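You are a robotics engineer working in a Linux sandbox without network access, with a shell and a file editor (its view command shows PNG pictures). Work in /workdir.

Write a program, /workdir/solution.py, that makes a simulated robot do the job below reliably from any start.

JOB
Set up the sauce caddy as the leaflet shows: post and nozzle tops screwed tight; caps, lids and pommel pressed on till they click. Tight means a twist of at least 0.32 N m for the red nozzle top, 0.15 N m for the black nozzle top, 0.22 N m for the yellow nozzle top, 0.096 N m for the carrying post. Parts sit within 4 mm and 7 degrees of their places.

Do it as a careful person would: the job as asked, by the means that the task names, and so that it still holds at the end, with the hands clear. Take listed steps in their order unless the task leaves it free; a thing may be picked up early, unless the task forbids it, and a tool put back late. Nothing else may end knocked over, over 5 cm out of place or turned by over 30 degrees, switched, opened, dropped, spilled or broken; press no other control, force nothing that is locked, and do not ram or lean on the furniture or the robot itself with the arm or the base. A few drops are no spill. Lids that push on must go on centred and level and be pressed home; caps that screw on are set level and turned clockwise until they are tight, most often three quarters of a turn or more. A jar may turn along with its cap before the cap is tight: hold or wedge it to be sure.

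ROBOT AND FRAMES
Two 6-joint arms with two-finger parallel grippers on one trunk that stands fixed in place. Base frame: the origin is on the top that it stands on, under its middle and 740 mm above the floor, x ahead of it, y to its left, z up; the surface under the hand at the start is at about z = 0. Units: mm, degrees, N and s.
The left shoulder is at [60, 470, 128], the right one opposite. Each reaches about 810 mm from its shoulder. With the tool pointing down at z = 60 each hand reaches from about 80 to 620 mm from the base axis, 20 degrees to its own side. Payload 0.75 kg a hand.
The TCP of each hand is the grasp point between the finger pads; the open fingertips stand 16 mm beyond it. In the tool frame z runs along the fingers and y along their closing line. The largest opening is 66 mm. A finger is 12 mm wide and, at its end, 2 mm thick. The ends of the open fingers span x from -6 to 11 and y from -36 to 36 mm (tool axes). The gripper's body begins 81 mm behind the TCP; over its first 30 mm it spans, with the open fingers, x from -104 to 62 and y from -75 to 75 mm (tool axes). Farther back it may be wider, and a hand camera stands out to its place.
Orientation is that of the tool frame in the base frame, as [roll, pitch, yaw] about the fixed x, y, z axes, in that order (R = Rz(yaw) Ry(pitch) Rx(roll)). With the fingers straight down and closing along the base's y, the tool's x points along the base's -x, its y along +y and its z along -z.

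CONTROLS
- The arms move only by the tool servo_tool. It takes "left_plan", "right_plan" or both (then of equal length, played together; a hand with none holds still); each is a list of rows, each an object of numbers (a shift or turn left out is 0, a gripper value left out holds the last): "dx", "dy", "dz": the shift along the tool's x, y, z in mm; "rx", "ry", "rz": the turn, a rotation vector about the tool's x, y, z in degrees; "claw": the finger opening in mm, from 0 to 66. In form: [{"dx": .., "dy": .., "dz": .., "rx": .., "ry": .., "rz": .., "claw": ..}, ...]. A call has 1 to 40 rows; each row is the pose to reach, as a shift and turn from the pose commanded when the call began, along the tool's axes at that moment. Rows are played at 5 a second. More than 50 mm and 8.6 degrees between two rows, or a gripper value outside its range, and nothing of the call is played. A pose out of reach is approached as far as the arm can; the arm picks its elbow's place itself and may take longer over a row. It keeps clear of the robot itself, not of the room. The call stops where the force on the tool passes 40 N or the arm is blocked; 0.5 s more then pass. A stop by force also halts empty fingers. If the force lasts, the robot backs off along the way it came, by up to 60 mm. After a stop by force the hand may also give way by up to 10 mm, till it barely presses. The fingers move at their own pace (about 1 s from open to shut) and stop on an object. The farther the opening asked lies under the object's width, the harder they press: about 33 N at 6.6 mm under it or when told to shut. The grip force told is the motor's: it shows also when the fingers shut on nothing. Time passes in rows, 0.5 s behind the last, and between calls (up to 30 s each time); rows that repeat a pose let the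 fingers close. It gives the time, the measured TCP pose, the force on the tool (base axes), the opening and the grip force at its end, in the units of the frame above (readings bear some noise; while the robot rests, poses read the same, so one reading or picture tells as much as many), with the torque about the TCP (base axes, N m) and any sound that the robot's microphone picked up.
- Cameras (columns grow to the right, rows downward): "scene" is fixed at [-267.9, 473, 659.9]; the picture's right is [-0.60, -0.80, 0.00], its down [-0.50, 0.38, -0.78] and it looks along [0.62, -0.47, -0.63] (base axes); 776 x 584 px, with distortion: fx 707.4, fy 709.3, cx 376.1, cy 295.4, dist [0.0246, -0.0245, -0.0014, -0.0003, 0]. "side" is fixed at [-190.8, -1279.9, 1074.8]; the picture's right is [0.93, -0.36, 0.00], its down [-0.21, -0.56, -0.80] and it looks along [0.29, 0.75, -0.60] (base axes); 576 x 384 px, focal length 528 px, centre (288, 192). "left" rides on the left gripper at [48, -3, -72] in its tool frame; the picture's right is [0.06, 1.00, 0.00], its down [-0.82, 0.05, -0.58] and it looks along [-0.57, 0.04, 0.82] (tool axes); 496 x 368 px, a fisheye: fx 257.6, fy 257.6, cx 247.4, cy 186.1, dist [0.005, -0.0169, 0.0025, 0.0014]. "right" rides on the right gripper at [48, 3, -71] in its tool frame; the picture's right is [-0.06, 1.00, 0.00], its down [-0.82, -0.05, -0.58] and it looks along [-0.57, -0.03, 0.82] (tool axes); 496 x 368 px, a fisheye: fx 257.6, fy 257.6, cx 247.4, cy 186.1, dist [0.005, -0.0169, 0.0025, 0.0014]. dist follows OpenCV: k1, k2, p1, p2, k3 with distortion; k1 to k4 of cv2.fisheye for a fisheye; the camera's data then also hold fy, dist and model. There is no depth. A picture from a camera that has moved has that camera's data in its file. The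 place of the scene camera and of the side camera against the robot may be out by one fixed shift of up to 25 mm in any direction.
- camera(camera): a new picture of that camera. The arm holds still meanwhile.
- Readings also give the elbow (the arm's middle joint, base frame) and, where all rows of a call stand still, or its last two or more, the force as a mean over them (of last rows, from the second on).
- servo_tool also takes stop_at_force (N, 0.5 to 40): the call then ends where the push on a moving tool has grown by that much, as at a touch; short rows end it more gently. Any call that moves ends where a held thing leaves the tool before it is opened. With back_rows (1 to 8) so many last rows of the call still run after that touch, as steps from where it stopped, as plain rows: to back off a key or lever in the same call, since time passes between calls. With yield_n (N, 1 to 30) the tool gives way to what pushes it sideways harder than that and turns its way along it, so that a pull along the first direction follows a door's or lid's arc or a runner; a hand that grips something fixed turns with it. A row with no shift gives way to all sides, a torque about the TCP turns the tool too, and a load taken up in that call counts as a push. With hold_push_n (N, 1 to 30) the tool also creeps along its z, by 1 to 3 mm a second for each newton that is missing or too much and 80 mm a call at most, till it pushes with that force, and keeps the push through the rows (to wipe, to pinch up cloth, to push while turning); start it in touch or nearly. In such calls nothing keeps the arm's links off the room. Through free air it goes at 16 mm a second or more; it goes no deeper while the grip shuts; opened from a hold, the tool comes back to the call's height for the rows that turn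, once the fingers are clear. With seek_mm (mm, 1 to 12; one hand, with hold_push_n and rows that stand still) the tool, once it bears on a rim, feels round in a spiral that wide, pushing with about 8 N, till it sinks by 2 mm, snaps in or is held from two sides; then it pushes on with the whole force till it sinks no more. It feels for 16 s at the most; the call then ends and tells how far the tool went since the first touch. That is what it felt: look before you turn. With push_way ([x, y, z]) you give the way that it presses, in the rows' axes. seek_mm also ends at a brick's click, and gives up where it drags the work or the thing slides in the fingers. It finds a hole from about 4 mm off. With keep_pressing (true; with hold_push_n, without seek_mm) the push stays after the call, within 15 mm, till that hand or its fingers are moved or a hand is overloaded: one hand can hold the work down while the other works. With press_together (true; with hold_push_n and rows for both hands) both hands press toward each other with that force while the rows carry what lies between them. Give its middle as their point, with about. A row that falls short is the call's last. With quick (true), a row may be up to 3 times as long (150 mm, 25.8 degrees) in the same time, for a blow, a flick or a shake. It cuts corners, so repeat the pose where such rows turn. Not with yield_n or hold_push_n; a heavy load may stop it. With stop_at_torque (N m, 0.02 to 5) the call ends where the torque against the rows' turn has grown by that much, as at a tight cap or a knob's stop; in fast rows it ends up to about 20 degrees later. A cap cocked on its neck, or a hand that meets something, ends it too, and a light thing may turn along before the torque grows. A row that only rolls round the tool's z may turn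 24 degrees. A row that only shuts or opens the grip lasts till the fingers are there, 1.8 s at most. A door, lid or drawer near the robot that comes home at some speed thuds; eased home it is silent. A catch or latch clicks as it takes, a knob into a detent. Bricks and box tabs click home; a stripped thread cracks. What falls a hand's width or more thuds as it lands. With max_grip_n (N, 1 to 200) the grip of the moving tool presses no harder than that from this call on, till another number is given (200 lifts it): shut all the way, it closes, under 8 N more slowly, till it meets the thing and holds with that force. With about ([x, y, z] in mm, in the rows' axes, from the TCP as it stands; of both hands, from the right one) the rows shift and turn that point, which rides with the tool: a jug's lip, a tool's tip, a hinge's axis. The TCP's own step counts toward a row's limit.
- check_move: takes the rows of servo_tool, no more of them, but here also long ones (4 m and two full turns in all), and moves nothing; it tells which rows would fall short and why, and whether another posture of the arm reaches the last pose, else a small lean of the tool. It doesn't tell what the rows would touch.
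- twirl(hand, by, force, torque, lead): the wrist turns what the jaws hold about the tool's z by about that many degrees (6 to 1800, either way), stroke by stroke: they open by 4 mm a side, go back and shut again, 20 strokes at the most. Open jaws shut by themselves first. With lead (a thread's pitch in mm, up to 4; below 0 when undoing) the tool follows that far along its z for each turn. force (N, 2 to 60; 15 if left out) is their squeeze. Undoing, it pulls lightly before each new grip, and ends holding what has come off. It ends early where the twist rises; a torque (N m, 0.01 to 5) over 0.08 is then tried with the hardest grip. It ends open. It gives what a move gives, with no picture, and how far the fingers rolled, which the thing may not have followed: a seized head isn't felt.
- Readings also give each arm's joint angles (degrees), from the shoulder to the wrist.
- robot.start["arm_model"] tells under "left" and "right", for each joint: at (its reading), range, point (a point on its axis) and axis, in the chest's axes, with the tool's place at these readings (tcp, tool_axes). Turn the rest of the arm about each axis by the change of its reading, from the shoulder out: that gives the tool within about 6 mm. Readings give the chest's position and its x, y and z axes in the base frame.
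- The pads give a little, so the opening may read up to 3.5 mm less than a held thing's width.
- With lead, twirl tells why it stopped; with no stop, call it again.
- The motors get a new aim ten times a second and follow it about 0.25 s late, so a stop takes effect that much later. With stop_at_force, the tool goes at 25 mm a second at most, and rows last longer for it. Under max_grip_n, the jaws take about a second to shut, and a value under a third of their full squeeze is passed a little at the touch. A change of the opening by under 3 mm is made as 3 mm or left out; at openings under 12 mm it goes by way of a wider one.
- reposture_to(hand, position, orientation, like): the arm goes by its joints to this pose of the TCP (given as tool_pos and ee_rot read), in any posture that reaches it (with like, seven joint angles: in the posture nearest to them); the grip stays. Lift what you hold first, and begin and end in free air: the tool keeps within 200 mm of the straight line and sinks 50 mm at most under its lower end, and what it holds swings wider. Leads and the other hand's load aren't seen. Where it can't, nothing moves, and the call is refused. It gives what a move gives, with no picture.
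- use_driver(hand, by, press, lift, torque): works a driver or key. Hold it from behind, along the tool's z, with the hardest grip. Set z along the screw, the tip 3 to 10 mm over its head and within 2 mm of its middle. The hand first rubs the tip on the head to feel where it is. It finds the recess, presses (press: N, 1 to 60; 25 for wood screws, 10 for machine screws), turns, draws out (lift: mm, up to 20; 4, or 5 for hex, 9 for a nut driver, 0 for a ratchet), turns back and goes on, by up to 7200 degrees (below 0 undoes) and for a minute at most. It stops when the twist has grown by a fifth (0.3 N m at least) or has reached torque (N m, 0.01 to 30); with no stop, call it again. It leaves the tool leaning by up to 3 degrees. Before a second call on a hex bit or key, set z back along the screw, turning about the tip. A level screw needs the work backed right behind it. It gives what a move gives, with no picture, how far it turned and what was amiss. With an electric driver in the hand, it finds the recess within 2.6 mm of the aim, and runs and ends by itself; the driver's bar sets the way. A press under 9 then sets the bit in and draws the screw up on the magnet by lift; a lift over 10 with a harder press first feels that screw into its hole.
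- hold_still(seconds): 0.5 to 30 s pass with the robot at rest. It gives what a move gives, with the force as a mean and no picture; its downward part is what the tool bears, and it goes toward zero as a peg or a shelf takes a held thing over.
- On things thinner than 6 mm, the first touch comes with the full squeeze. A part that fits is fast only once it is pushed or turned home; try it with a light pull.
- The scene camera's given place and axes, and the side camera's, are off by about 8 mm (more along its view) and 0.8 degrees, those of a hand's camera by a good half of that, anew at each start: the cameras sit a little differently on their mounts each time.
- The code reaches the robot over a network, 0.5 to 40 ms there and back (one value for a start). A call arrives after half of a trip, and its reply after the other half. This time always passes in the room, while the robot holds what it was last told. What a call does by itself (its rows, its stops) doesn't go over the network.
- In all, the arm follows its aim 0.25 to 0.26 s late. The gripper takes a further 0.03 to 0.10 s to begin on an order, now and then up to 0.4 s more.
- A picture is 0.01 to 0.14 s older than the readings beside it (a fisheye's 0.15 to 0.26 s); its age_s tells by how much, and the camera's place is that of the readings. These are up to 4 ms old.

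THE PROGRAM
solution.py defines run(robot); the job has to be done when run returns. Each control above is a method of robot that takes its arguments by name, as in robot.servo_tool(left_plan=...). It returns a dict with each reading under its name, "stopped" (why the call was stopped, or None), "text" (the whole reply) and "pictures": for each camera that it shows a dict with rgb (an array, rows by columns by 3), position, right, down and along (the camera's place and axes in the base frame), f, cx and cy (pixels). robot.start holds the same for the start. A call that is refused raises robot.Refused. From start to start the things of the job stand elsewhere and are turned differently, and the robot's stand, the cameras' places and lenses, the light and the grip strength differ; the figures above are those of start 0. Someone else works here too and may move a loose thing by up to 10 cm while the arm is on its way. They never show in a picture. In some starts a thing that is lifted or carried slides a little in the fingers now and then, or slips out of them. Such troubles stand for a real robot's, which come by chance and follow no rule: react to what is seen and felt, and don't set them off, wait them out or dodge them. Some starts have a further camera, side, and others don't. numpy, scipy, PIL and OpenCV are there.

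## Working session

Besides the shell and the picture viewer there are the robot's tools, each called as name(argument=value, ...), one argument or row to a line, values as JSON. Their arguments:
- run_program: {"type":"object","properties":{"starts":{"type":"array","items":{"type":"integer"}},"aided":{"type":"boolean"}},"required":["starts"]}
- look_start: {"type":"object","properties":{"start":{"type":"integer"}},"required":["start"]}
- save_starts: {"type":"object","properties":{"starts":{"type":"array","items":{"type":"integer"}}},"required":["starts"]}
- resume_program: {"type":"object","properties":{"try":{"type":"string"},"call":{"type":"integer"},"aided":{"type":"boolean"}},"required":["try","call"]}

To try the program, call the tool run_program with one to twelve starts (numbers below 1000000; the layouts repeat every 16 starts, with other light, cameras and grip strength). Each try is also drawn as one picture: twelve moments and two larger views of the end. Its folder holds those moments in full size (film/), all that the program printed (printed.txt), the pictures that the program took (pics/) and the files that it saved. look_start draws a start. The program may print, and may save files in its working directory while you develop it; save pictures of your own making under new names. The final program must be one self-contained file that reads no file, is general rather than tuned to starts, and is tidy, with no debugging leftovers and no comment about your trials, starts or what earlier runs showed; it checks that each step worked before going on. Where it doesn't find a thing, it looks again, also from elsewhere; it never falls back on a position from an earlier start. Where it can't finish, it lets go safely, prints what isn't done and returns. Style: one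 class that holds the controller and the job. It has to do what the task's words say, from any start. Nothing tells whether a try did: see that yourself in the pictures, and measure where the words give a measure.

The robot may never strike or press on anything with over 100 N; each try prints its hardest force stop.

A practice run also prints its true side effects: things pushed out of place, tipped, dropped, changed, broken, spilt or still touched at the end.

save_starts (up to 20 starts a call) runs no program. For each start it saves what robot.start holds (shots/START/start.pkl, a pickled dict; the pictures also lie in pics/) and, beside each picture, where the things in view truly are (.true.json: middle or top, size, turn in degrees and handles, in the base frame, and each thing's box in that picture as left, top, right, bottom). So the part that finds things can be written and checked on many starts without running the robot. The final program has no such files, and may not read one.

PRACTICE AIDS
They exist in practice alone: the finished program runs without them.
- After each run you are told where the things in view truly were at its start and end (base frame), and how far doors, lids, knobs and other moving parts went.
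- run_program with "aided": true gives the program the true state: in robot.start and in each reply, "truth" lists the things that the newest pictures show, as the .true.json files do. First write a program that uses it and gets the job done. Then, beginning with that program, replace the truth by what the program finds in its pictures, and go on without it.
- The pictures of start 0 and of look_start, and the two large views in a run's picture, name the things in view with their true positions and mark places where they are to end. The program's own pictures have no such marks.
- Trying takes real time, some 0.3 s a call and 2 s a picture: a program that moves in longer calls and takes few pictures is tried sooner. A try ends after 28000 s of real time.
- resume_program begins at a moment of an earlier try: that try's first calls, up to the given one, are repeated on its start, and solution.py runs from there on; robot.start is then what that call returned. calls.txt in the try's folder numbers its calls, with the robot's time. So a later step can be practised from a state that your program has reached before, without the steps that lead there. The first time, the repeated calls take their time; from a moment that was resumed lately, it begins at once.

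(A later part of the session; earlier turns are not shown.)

View /workdir/tmp/a.png

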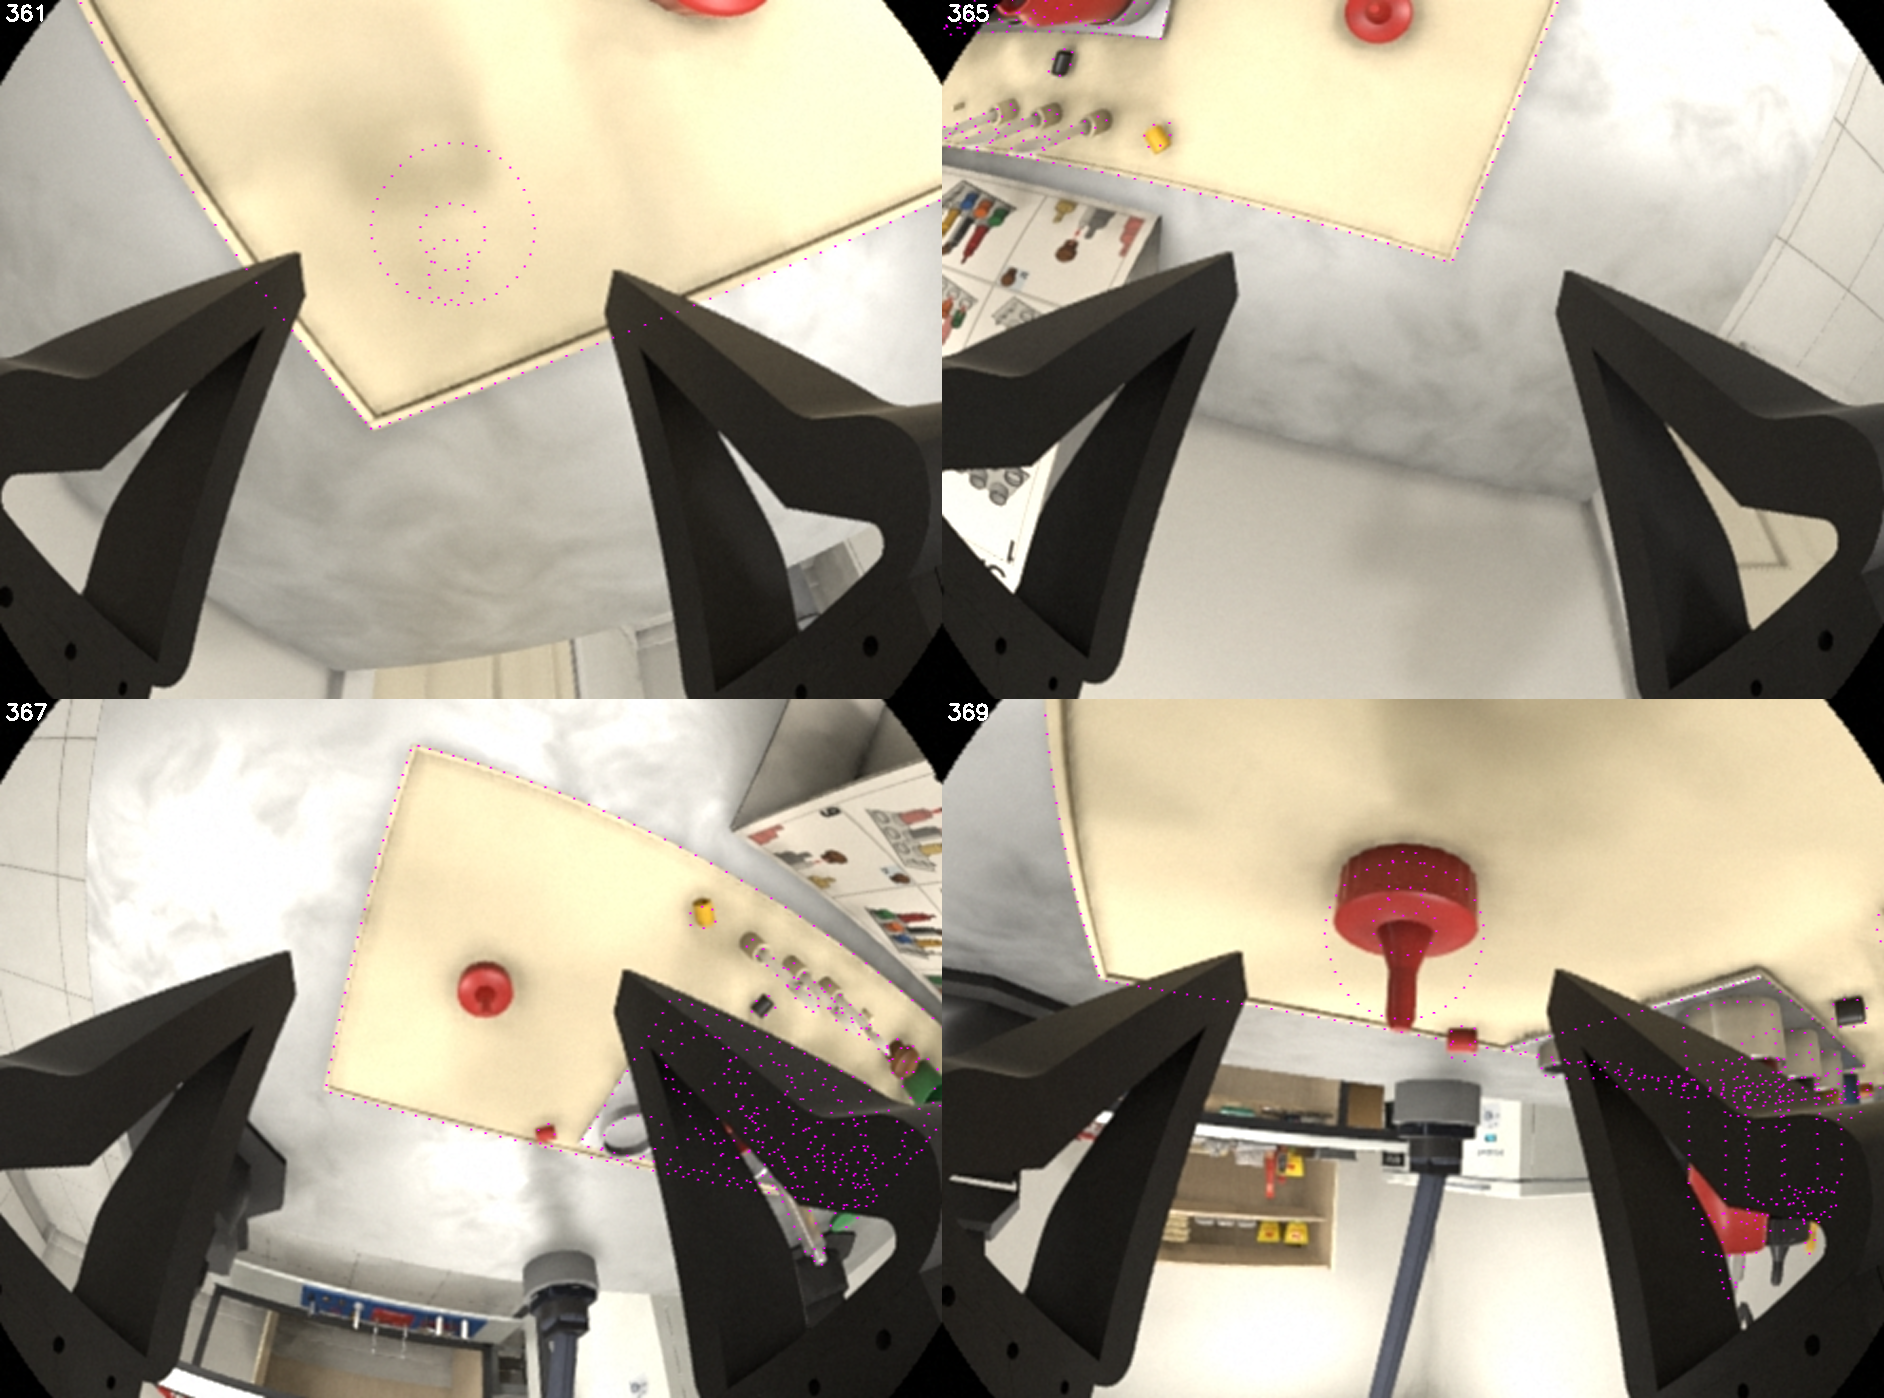

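```bash
cd /workdir; ls; wc -l src/*.py; cat src/a_geo.py src/b_vision.py
```

```text
dev
pics
runs
shots
solution.py
src
start0
tmp
  128 src/a_geo.py
  384 src/b_vision.py
  249 src/c_sense.py
  313 src/d_move.py
  377 src/e_job.py
  296 src/f_steps.py
 1747 total
"""Sets up the sauce caddy: post, bottles, nozzle tops, tip caps, pots, lids, spoons, pommel.

Lengths are in mm and angles in degrees. Places are given in the caddy's frame: its origin lies
on the table under the stud, and its axes are those of the base.
"""
import contextlib
import itertools
from types import SimpleNamespace

import cv2
import numpy as np
from scipy.sparse.csgraph import dijkstra
from scipy.spatial.transform import Rotation

SIDE = {'left': 1, 'right': -1}
OTHER = {'left': 'right', 'right': 'left'}
EX, EY, EZ = np.eye(3)
DOWN = np.diag([-1.0, 1.0, -1.0])
JOINT_LOW = np.array([-120, -95, 20, -150, 12, -170])
JOINT_HIGH = np.array([120, 66, 165, 150, 121, 170])
OPEN = 66.0


# ---------------------------------------------------------------- poses and arms

def unit(v):
    return v / (np.linalg.norm(v, axis=-1, keepdims=True) + 1e-12)


def turn(vector):
    """Rotation matrices of rotation vectors."""
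    v = np.radians(np.asarray(vector, float))
    angle = np.linalg.norm(v, axis=-1)[..., None, None] / np.pi
    skew = np.cross(np.eye(3), v[..., None, :])
    return np.eye(3) + np.sinc(angle) * skew + np.sinc(angle / 2) ** 2 / 2 * skew @ skew


def about(axis, angle):
    return turn(np.asarray(angle, float)[..., None] * axis)


def turn_vector(rotation):
    return Rotation.from_matrix(rotation).as_rotvec(degrees=True)


def swing(a, b):
    """The least rotation that takes direction a to direction b."""
    normal = np.cross(a, b)
    size = np.linalg.norm(normal)
    return about(normal / size if size > 1e-9 else EX, np.degrees(np.arctan2(size, a @ b)))


def pose(place=(0, 0, 0), rotation=np.eye(3)):
    shape = np.broadcast_shapes(np.shape(place)[:-1], np.shape(rotation)[:-2])
    out = np.zeros(shape + (4, 4))
    out[..., :3, :3], out[..., :3, 3], out[..., 3, 3] = rotation, place, 1
    return out


def inverse(frame):
    back = np.swapaxes(frame[..., :3, :3], -1, -2)
    return pose(-(back @ frame[..., :3, 3:])[..., 0], back)


def carry(frame, points):
    return points @ np.swapaxes(frame[..., :3, :3], -1, -2) + frame[..., None, :3, 3]


def nudged(frame, twist):
    """The frame shifted, and turned about its own origin, along the outer axes."""
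    return pose(frame[..., :3, 3] + twist[..., :3], turn(twist[..., 3:]) @ frame[..., :3, :3])


def twist_between(a, b):
    rotation = b[..., :3, :3] @ np.swapaxes(a[..., :3, :3], -1, -2)
    angles = turn_vector(rotation.reshape(-1, 3, 3)).reshape(rotation.shape[:-1])
    return np.concatenate([b[..., :3, 3] - a[..., :3, 3], angles], -1)


def raised(frame, height):
    return pose(np.asarray(height, float)[..., None] * EZ) @ frame


def facing(yaw, lean=0.0):
    """A tool that points down, leans by lean toward yaw, and whose camera looks toward yaw."""
    return about(EZ, yaw) @ about(EY, -np.asarray(lean, float)) @ DOWN


def shoulder(hand):
    return np.array([60.0, 470.0 * SIDE[hand], 128.0])


def arm_points(hand, q):
    """Elbow, wrist and tool axes at the joint angles q."""
    s = -SIDE[hand]
    upper = about(EZ, s * q[..., 0]) @ about(EY, q[..., 1])
    fore = upper @ about(EY, q[..., 2])
    elbow = shoulder(hand) + upper @ [59.55, 0, 300]
    tool = fore @ about(EZ, s * q[..., 3]) @ about(EY, q[..., 4]) @ about(EZ, s * q[..., 5])
    return elbow, elbow + 300 * fore[..., 2], tool


def forward(hand, q):
    _, wrist, tool = arm_points(hand, q)
    return pose(wrist + 200 * tool[..., 2], tool)


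def backward(hand, frame):
    """Joint angles for tool poses, elbow up; NaN where the arm is too short."""
    s, upper, kink = -SIDE[hand], np.hypot(59.55, 300), np.degrees(np.arctan2(59.55, 300))
    x, y, z = np.moveaxis(frame[..., :3, 3] - 200 * frame[..., :3, 2] - shoulder(hand), -1, 0)
    cosine = (x * x + y * y + z * z - upper ** 2 - 300 ** 2) / (600 * upper)
    bend = np.arccos(np.clip(cosine, -1, 1))
    waist = np.degrees(np.arctan2(y, x))
    lift = np.degrees(np.arctan2(np.hypot(x, y), z)
                      - np.arctan2(300 * np.sin(bend), upper + 300 * np.cos(bend)))
    bend = np.degrees(bend)
    w = np.swapaxes(about(EZ, waist) @ about(EY, lift + bend), -1, -2) @ frame[..., :3, :3]
    wrist = np.degrees([s * np.arctan2(w[..., 1, 2], w[..., 0, 2]),
                        np.arccos(np.clip(w[..., 2, 2], -1, 1)),
                        s * np.arctan2(w[..., 2, 1], -w[..., 2, 0])])
    q = np.stack([s * waist, lift - kink, bend + kink, *wrist], -1)
    return np.where((cosine > 1)[..., None], np.nan, q)


def joint_room(q):
    """How far the tightest joint is from its limit; negative for a pose out of reach."""
    return np.nan_to_num(np.minimum(q - JOINT_LOW, JOINT_HIGH - q).min(-1), nan=-99.0)
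from a_geo import *
# ---------------------------------------------------------------- shapes

CIRCLE = about(EZ, np.arange(0, 360, 9.0))[..., 0]


def lathe(*profile):
    """Corners of a convex body of revolution, from (radius, height) pairs."""
    return np.vstack([radius * CIRCLE + height * EZ for radius, height in profile])


def block(low, high):
    return np.array(np.meshgrid(*zip(low, high)), float).reshape(3, -1).T


BALL = lathe((0.5, -0.9), (1, -0.35), (1, 0.35), (0.5, 0.9))[::3]
TRAY = block((-99.8, -385.0, 2.6), (189.9, 394.7, 11.6))
PLATE = block((-84.7, -146.6, 14), (84.7, 156.7, 14))
TRAY_FLOOR, PLATE_TOP = 9.0, 15.0

# Each kind of part: its convex pieces as (radius, height) profiles.
PROFILES = {
    'post': [[(9, 0), (9, 158)], [(4.7, 158), (4.7, 170), (3.7, 171)]],
    'bottle': [[(22, 0), (23.8, 1.5), (23.8, 90), (16.3, 98.6)], [(15.8, 98), (15.8, 114)]],
    'nozzle': [[(19.6, 0), (19.9, 14.7), (18.2, 16)], [(7.9, 15.3), (3.8, 27.8)],
               [(3.8, 27.8), (3.8, 40.6), (2.4, 44)]],
    'cap': [[(7, 0), (7, 16), (5.5, 18)]],
    'pot': [[(24.6, 0), (24.9, 44)]],
    'lid': [[(28.2, 0), (28.5, 10.6), (26.7, 12)]],
    'spoon': [[(3.7, 0), (3.7, 70)], [(2, 67.5), (7.4, 71.5), (11, 80), (11, 88), (7.4, 96.5), (2, 101)]],
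    'pommel': [[(12.8, 0), (12.8, 14)], [(13, 14), (18.7, 18.3), (18.9, 27.7), (13.3, 32.8)]]}
BODIES = {kind: [lathe(*piece) for piece in pieces] for kind, pieces in PROFILES.items()}
BODIES['spoon'][1][:, 0] = BODIES['spoon'][1][:, 0] / 3 - 1.5
HEIGHT = {kind: pieces[-1][-1][1] for kind, pieces in PROFILES.items()}
RADIUS = {kind: max(r for piece in pieces for r, _ in piece) for kind, pieces in PROFILES.items()}

# Each colour: the mix of red, green and blue that shows its edges; hue, saturation, value.
COLOURS = {
    'red': ((1, -1.1, 0), (-20, 15), (0.38, 1), (25, 999)),
    'orange': ((1, -1.1, 0), (13, 32), (0.45, 1), (40, 999)),
    'brown': ((1, -1.25, 0), (18, 36), (0.36, 0.75), (40, 175)),
    'yellow': ((0.39, 0.39, -1), (33, 54), (0.45, 1), (25, 999)),
    'green': ((-0.94, 1, 0), (72, 170), (0.22, 1), (15, 999)),
    'blue': ((-1, 0, 1), (195, 245), (0.12, 1), (20, 190)),
    'black': ((-1 / 6, -1 / 6, -1 / 6), (-60, 300), (0, 0.5), (0, 92)),
    'grey': ((0.2, 0.2, 0.4), (-60, 300), (0, 0.3), (60, 999))}
TRAY_COLOUR = np.array([210.0, 198.0, 160.0])


def skin(kind, step, stride):
    """Points all over a part."""
    return np.vstack([lathe(*np.linspace(a, b, 2 + int(b[1] - a[1]) // step))[::stride]
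                      for piece in PROFILES[kind] for a, b in zip(piece, piece[1:])])


def floor_at(points):
    """Height of the table, tray or plate under points."""
    height = np.zeros(np.shape(points)[:-1])
    for body, top in ((TRAY, TRAY_FLOOR), (PLATE, PLATE_TOP)):
        over = (points[..., :2] > body[0, :2]) & (points[..., :2] < body[-1, :2])
        height = np.where(over.all(-1), top, height)
    return height


def middle(part):
    return part.frame[:3, 3] + part.frame[:3, 2] * HEIGHT[part.kind] / 2


def bodies(part, frame=None):
    return [carry(part.frame if frame is None else frame, b) for b in BODIES[part.kind]]


def upright(axis):
    """The axes of a part whose z is axis and whose y is level."""
    heading = np.degrees(np.arctan2(axis[1], axis[0]))
    return about(EZ, heading) @ about(EY, np.degrees(np.arccos(np.clip(axis[2], -1, 1))))


def resting(kind, spots, axis):
    """Poses of a part that rests on the floor, its middle over spots and its axis as given."""
    rotation = upright(axis)
    corners = (np.vstack(BODIES[kind]) - HEIGHT[kind] / 2 * EZ) @ rotation.T
    height = floor_at(spots) - corners[:, 2].min()
    return pose(spots * [1, 1, 0] + height[..., None] * EZ - HEIGHT[kind] / 2 * axis, rotation)


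# Outline of the +y finger as its camera sees it, with the jaws shut: start, end, samples.
FINGER_EDGES = [((15.29, 17.61, -20), (8.44, 2.56, 14.2), 16),
                ((3.38, 0.0, 15.74), (0.07, 0.0, 15.64), 6),
                ((-2.54, 0.22, 12.97), (-25.58, 6.67, -50), 24)]
FINGER_BODY = [np.array([(8, 1.5, 17), (5, 0, 16), (-1.6, 0, 16), (-30, 7.5, -62), (-30, 30, -62),
                         (20, 28, -44), (20, 5, -44)], float),
               block((-30, 7.5, -75), (30, 32, -44))]


# ---------------------------------------------------------------- pictures

def project(view, points):
    """Pixels of points in a fisheye view."""
    c = (points - view.camera[:3, 3]) @ view.camera[:3, :3]
    radius = np.hypot(c[..., 0], c[..., 1]) + 1e-9
    angle = np.arctan2(radius, c[..., 2])
    bent = angle * np.polyval(view.lens, np.minimum(angle, 1.4) ** 2)
    return view.centre + view.focus * c[..., :2] * (bent / radius)[..., None]


def sample(image, pixels, smooth=False):
    """Values of an image at pixels; zero outside of it."""
    flat = pixels.reshape(-1, 2).astype(np.float32)
    grid = np.resize(flat, (len(flat) // 1000 + 1, 1000, 2))
    values = cv2.remap(image, grid, None, cv2.INTER_LINEAR if smooth else cv2.INTER_NEAREST)
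    return values.ravel()[:len(flat)].reshape(pixels.shape[:-1])


def outline(view, corners, step=3.0):
    """Points on the outline of a convex body, about step pixels apart, and their tangents."""
    rays = unit(corners - view.camera[:3, 3])
    below = (rays[:, 2] < -0.02).all()
    frame = swing(EZ, unit(np.array([1e-3, 0, -1])) if below else unit(rays.mean(0)))
    local = rays @ frame
    if local[:, 2].min() < 0.015:
        return np.zeros((0, 3)), np.zeros((0, 3))
    flat = (1000 * local[:, :2] / local[:, 2:]).astype(np.float32)
    first = cv2.convexHull(flat, returnPoints=False)[:, 0]
    second = np.roll(first, -1)
    lengths = np.linalg.norm(rays[first] - rays[second], axis=1) * view.focus[0]
    ends = np.cumsum(lengths)
    along = np.arange(step / 2, ends[-1], step)
    side = np.searchsorted(ends, along)
    a, b = corners[first[side]], corners[second[side]]
    share = 1 - (ends[side] - along) / lengths[side]
    near, far = (np.linalg.norm(end - view.camera[:3, 3], axis=1) for end in (a, b))
    share = share * near / (share * near + (1 - share) * far)
    return a + (b - a) * share[:, None], unit(b - a)


def silhouette(view, bodies, grow=0):
    """Mask of the pixels that convex bodies cover."""
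    mask = np.zeros(view.rgb.shape[:2], np.uint8)
    for corners in bodies:
        points = outline(view, corners, 2.0)[0]
        points = points[unit(points - view.camera[:3, 3]) @ view.camera[:3, 2] > -0.3]
        if len(points) > 2:
            cv2.fillPoly(mask, [np.round(16 * project(view, points)).astype(np.int32)], 1, shift=4)
    return cv2.dilate(mask, np.ones((2 * grow + 1,) * 2, np.uint8))


def find_edges(view, points, tangents, image, usable, reach, contrast, either=False):
    """Looks across an outline for the place where the image falls off, or either falls or rises.

    Gives the points whose edge was found, how far outside it lies in pixels, and by how many
    pixels a shift of the point would move it outward.
    """
    if not len(points):
        return np.zeros((0, 3)), np.zeros(0), np.zeros((0, 3))
    pixels = project(view, points)
    slopes = np.stack([project(view, points + 0.05 * e) - pixels for e in np.eye(3)], -1) / 0.05
    normals = unit((slopes @ tangents[..., None])[..., 0])[:, ::-1] * [1, -1]
    steps = np.arange(-reach - 2, reach + 2.01, 0.5)
    across = pixels[:, None] + steps[:, None] * normals[:, None]
    kernel = np.array([[1, 1, 1, 0.6, 0, -0.6, -1, -1, -1]]) / 3.6
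    fall = cv2.filter2D(sample(image, across, True), -1, kernel)[:, 4:-4]
    seen = sample(usable, across) > 0
    fall, steps = (abs(fall) if either else fall) * (seen[:, :-8] & seen[:, 8:]), steps[4:-4]
    peak = np.zeros_like(fall, bool)
    peak[:, 1:-1] = (fall[:, 1:-1] >= fall[:, :-2]) & (fall[:, 1:-1] >= fall[:, 2:])
    best = np.argmax(peak * fall * np.exp(-0.35 * (steps / reach) ** 2), 1).clip(1, len(steps) - 2)
    rows = np.arange(len(best))
    a, b, c = (fall[rows, best + k] for k in (-1, 0, 1))
    offsets = steps[best] + 0.25 * np.clip((a - c) / (a - 2 * b + c - 1e-9), -2, 2)
    found = peak[rows, best] & (b > contrast) & (a > 0) & (c > 0)
    return points[found], offsets[found], (normals[:, None] @ slopes)[found, 0]


def edge_equations(edges, pivot, spread):
    """Robust normal equations for the twist about pivot that lays outlines on their edges."""
    points, offsets, slopes = (np.concatenate(column) for column in zip(*edges))
    jacobian = np.hstack([slopes, np.radians(np.cross(points - pivot, slopes))])
    trust = 1 / (1 + (offsets / spread) ** 2) ** 2
    weighted = jacobian.T * trust / spread ** 2
    return weighted @ jacobian, weighted @ offsets, int((abs(offsets) < 1).sum())


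def channel(view, mix):
    return cv2.GaussianBlur(view.rgb.astype(np.float32) @ np.float32(mix), (0, 0), 0.5)


YELLOWNESS, DARKNESS = np.array([0.5, 0.5, -1]), np.array([-1, -1, -1]) / 6


def finger_outline(gap):
    points, tangents = [], []
    for side in (1, -1):
        for start, end, count in FINGER_EDGES:
            points.append((np.linspace(start, end, count) + gap / 2 * EY) * [1, side, 1])
            tangents.append(np.tile(unit(np.subtract(start, end)) * [side, 1, side], (count, 1)))
    return np.vstack(points), np.vstack(tangents)


def finger_bodies(gap):
    return [(corners + gap / 2 * EY) * [1, side, 1] for corners in FINGER_BODY for side in (1, -1)]


def fit_mount(view, mount):
    """Camera pose in the tool frame, and its information, from the outline of the fingers."""
    view = SimpleNamespace(**{**vars(view), 'camera': mount})
    dark, usable = channel(view, DARKNESS), np.ones(view.rgb.shape[:2], np.uint8)
    points, tangents = finger_outline(view.gap)
    along = unit(project(view, points + tangents) - project(view, points))
    outward = 4 * along[:, ::-1] * [1, -1]
    shifts = np.mgrid[-20:20.1:1.5, -20:20.1:1.5, -15:15.1:3].reshape(3, -1).T @ mount[:3, :3].T
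    pixels = project(view, points - shifts[:, None])
    fall = sample(dark, pixels - outward) - sample(dark, pixels + outward)
    view.camera = pose(shifts[np.clip(fall, -10, 25).sum(1).argmax()]) @ mount
    prior = np.diag(1 / np.array([8, 8, 8, 0.4, 0.4, 0.4]) ** 2)
    for reach in (10, 8, 6, 4, 3, 3):
        edges = [find_edges(view, points, tangents, dark, usable, reach, 10)]
        weight, pull, _ = edge_equations(edges, view.camera[:3, 3], reach / 4)
        pull = -pull + prior @ twist_between(view.camera, mount)
        view.camera = nudged(view.camera, np.linalg.solve(weight + prior, pull))
    return view.camera, weight


def search_tray(view):
    """The level shift of the camera that lays the tray's pattern best on the picture."""
    cell, reach = 5.0, 36
    x, y = np.meshgrid(np.arange(-330, 420, cell), np.arange(-630, 630, cell), indexing='ij')
    pixels = project(view, np.stack([x, y, np.full_like(x, TRAY_FLOOR)], -1))
    tint = channel(view, YELLOWNESS) / (channel(view, -2 * DARKNESS) + 30)
    seen = sample(view.free, pixels) > 0
    tint = sample(tint, pixels)
    tint = np.clip(tint, *np.percentile(tint[seen], [15, 92]))
    tint = (tint - tint[seen].mean()) * seen
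    inside = [(x > b[0, 0]) & (x < b[-1, 0]) & (y > b[0, 1]) & (y < b[-1, 1]) for b in (TRAY, PLATE)]
    pattern = np.float32(inside[0] & ~inside[1])[reach:-reach, reach:-reach]
    match = cv2.matchTemplate(np.float32(tint), pattern, cv2.TM_CCORR)
    return -cell * np.append(np.array(np.unravel_index(match.argmax(), match.shape)) - reach, 0)


def fit_camera(view, usable, plate, spread, reaches):
    """Moves the view's camera, and the caddy's plate, till tray and plate lie on their edges.

    spread tells how far the camera may shift and turn, and the plate slide and turn. Gives the
    plate's pose, the information that the edges hold on the camera, and how many of them agree.
    """
    yellow, starts = channel(view, YELLOWNESS), (view.camera, plate)
    prior, level = np.diag(1 / np.square(spread)), np.eye(6)[:, [0, 1, 5]]
    for reach in reaches:
        eye, sliding = view.camera[:3, 3], level.copy()
        sliding[:3, 2] = np.radians(np.cross(EZ, eye - plate[:3, 3]))
        weight, pull, agree = np.zeros((9, 9)), np.zeros(9), 0
        for body, sign, share in ((TRAY, 1, 0), (carry(plate, PLATE), -1, 1)):
            edges = find_edges(view, *outline(view, body, 4.0), sign * yellow, usable, reach, 7)
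            own_weight, own_pull, count = edge_equations([edges], eye, reach / 4)
            effect = np.hstack([-np.eye(6), share * sliding])
            weight += effect.T @ own_weight @ effect
            pull, agree = pull + effect.T @ own_pull, agree + count
        back = np.append(twist_between(view.camera, starts[0]), twist_between(plate, starts[1]) @ level)
        step = np.linalg.solve(weight + prior, pull + prior @ back)
        view.camera, plate = nudged(view.camera, step[:6]), nudged(plate, level @ step[6:])
    return plate, weight[:6, :6], agree


def colour_mask(view, colour):
    if colour not in view.masks:
        smooth = cv2.GaussianBlur(view.rgb, (0, 0), 0.7) * np.float32(view.gain)
        view.hsv = cv2.cvtColor(smooth, cv2.COLOR_RGB2HSV)
        view.hsv[..., 0] = (view.hsv[..., 0] + 60) % 360 - 60
        low, high = np.array(COLOURS[colour][1:]).T
        view.masks[colour] = np.uint8(((view.hsv >= low) & (view.hsv <= high)).all(-1))
    return view.masks[colour]


def shaded(view, pieces, usable):
    """A copy of the view in which black means dark for the light that falls around these bodies."""
    black, shape = colour_mask(view, 'black'), silhouette(view, pieces)
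    light, wide = view.hsv[..., 2], cv2.dilate(shape, np.ones((25, 25), np.uint8))
    inside, around = light[(wide & usable & black) > 0], light[((wide - shape) & usable) > 0]
    if len(inside) > 20 and len(around) > 20:
        black = black & (light < 0.45 * np.percentile(inside, 20) + 0.55 * np.median(around))
    return SimpleNamespace(**{**vars(view), 'masks': {'black': black}})


def agreement(part, frame, views, usables):
    """How well a part at this pose explains the patch of its colour: 1 at best."""
    hits, counts, size = np.zeros(2), np.zeros(2), 0
    for view, usable in zip(views, usables):
        shape, colour = silhouette(view, bodies(part, frame)), colour_mask(view, part.colour)
        inner = cv2.erode(shape, np.ones((3, 3), np.uint8))
        near, far = (cv2.dilate(shape, np.ones((k, k), np.uint8)) for k in (3, 9))
        for k, zone in enumerate((inner & usable, (far - near) & usable)):
            hits[k] += np.count_nonzero(zone & colour)
            counts[k] += np.count_nonzero(zone)
        size += np.count_nonzero(inner)
    inside, around = hits / (counts + 5)
    return (inside - around) * min(1.0, 4 * counts[0] / (size + 1))


def outer_outline(view, pieces, step):
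    """The outline of several convex pieces together."""
    outlines = []
    for k, piece in enumerate(pieces):
        points, tangents = outline(view, piece, step)
        outer = sample(silhouette(view, pieces[:k] + pieces[k + 1:]), project(view, points)) == 0
        outlines.append((points[outer], tangents[outer]))
    return [np.vstack(column) for column in zip(*outlines)]


def best_trial(part, trials, views, usables, doubts=0.0):
    """Of poses that lie close together, the one whose outline best encloses the part's colour."""
    frame, scores = trials[len(trials) // 2], np.zeros(len(trials)) - doubts
    for view, usable in zip(views, usables):
        points, tangents = outer_outline(view, bodies(part, frame), 3.0)
        if len(points) > 8:
            chosen = np.linspace(0, len(points) - 1, min(len(points), 70)).astype(int)
            points, rays = points[chosen], points[chosen] - view.camera[:3, 3]
            pixel = np.linalg.norm(rays, axis=1)[:, None] / view.focus[0]
            outward = unit(np.cross(tangents[chosen], rays)) * np.maximum(0.9, 1.2 * pixel)
            vote = np.float32(usable) * (np.float32(colour_mask(view, part.colour)) * 2 - 1)
            for out in (-2.5, -1, 1, 2.5):
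                probes = carry(trials @ inverse(frame), points + out * outward)
                scores -= np.sign(out) * sample(vote, project(view, probes)).mean(1) / 4
    return scores.max(), trials[scores.argmax()]


def fit_part(part, frame, views, usables, spread, axes=np.eye(3), reaches=(6, 4, 3, 3), pivot=None):
    """The pose near frame that lays the part's outline on its edges, and the share that agrees.

    spread tells how far it may shift along and turn about the given axes.
    """
    both = np.kron(np.eye(2), axes)
    prior = both @ np.diag(1 / np.square(spread)) @ both.T
    images = [channel(view, COLOURS[part.colour][0] * view.gain) for view in views]
    offset = pose(EZ * HEIGHT[part.kind] / 2 if pivot is None else pivot)
    start = centre = frame @ offset
    for reach in reaches:
        pieces, edges, seen = bodies(part, centre @ inverse(offset)), [], 0
        for view, image, usable in zip(views, images, usables):
            points, tangents = outer_outline(view, pieces, 2.5)
            edges.append(find_edges(view, points, tangents, image, usable, reach, 7,
                                    part.colour == 'grey'))
            seen += np.count_nonzero(sample(cv2.erode(usable, np.ones((5, 5))), project(view, points)))
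        weight, pull, agree = edge_equations(edges, centre[:3, 3], reach / 4)
        pull = pull + prior @ twist_between(centre, start)
        centre = nudged(centre, np.linalg.solve(weight + prior, pull))
    return centre @ inverse(offset), agree / (seen + 5)


def near_end(frame, view):
    """Of a cap's end that faces the camera: its outward direction, how squarely it is seen, and
    how light its middle is beside its brim."""
    eye, centre = view.camera[:3, 3], carry(frame, HEIGHT['cap'] / 2 * EZ[None])[0]
    outward = frame[:3, 2] * np.sign(frame[:3, 2] @ (eye - centre))
    end = centre + HEIGHT['cap'] / 2 * outward
    light = view.rgb.max(-1) + np.float32(2)
    rings = (level_grid(1, 1)[:, None] + radius * CIRCLE for radius in (1.8, 5.2))
    inner, brim = (sample(light, project(view, end + ring @ frame[:3, :3].T), True) for ring in rings)
    return outward, outward @ unit(eye - end), min(inner.mean(1) / (np.percentile(brim, 35, axis=1) + 0.1))


def likely_poses(part, views, usables, spots, axes, count=4):
    """The resting poses, over spots, at which most of the part lies on its colour."""
    hull = skin(part.kind, 30, 11)
    hull = hull[np.hypot(hull[:, 0], hull[:, 1]) > 0.6 * RADIUS[part.kind]]
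    hull = (hull - hull.mean(0)) * 0.88 + hull.mean(0)
    votes = [np.float32(usable) * (np.float32(colour_mask(view, part.colour)) * 2 - 1)
             for view, usable in zip(views, usables)]
    scores, frames = [], []
    for axis in axes:
        trials = resting(part.kind, spots, axis)
        cores = carry(trials, hull.mean(0)[None])[:, 0]
        trials = trials[sum(sample(vote, project(view, cores))
                            for view, vote in zip(views, votes)) > 0]
        points = carry(trials, hull)
        scores.append(sum(sample(vote, project(view, points)).mean(-1)
                          for view, vote in zip(views, votes)))
        frames.append(trials)
    scores, frames, best = np.concatenate(scores), np.concatenate(frames), []
    centres = carry(frames, hull.mean(0)[None])[:, 0]
    while len(best) < count and len(scores) and scores.max() > 0:
        top = scores.argmax()
        best.append(frames[top])
        scores[np.linalg.norm(centres - centres[top], axis=1) < 1.5 * RADIUS[part.kind] + 5] = 0
    return best
```

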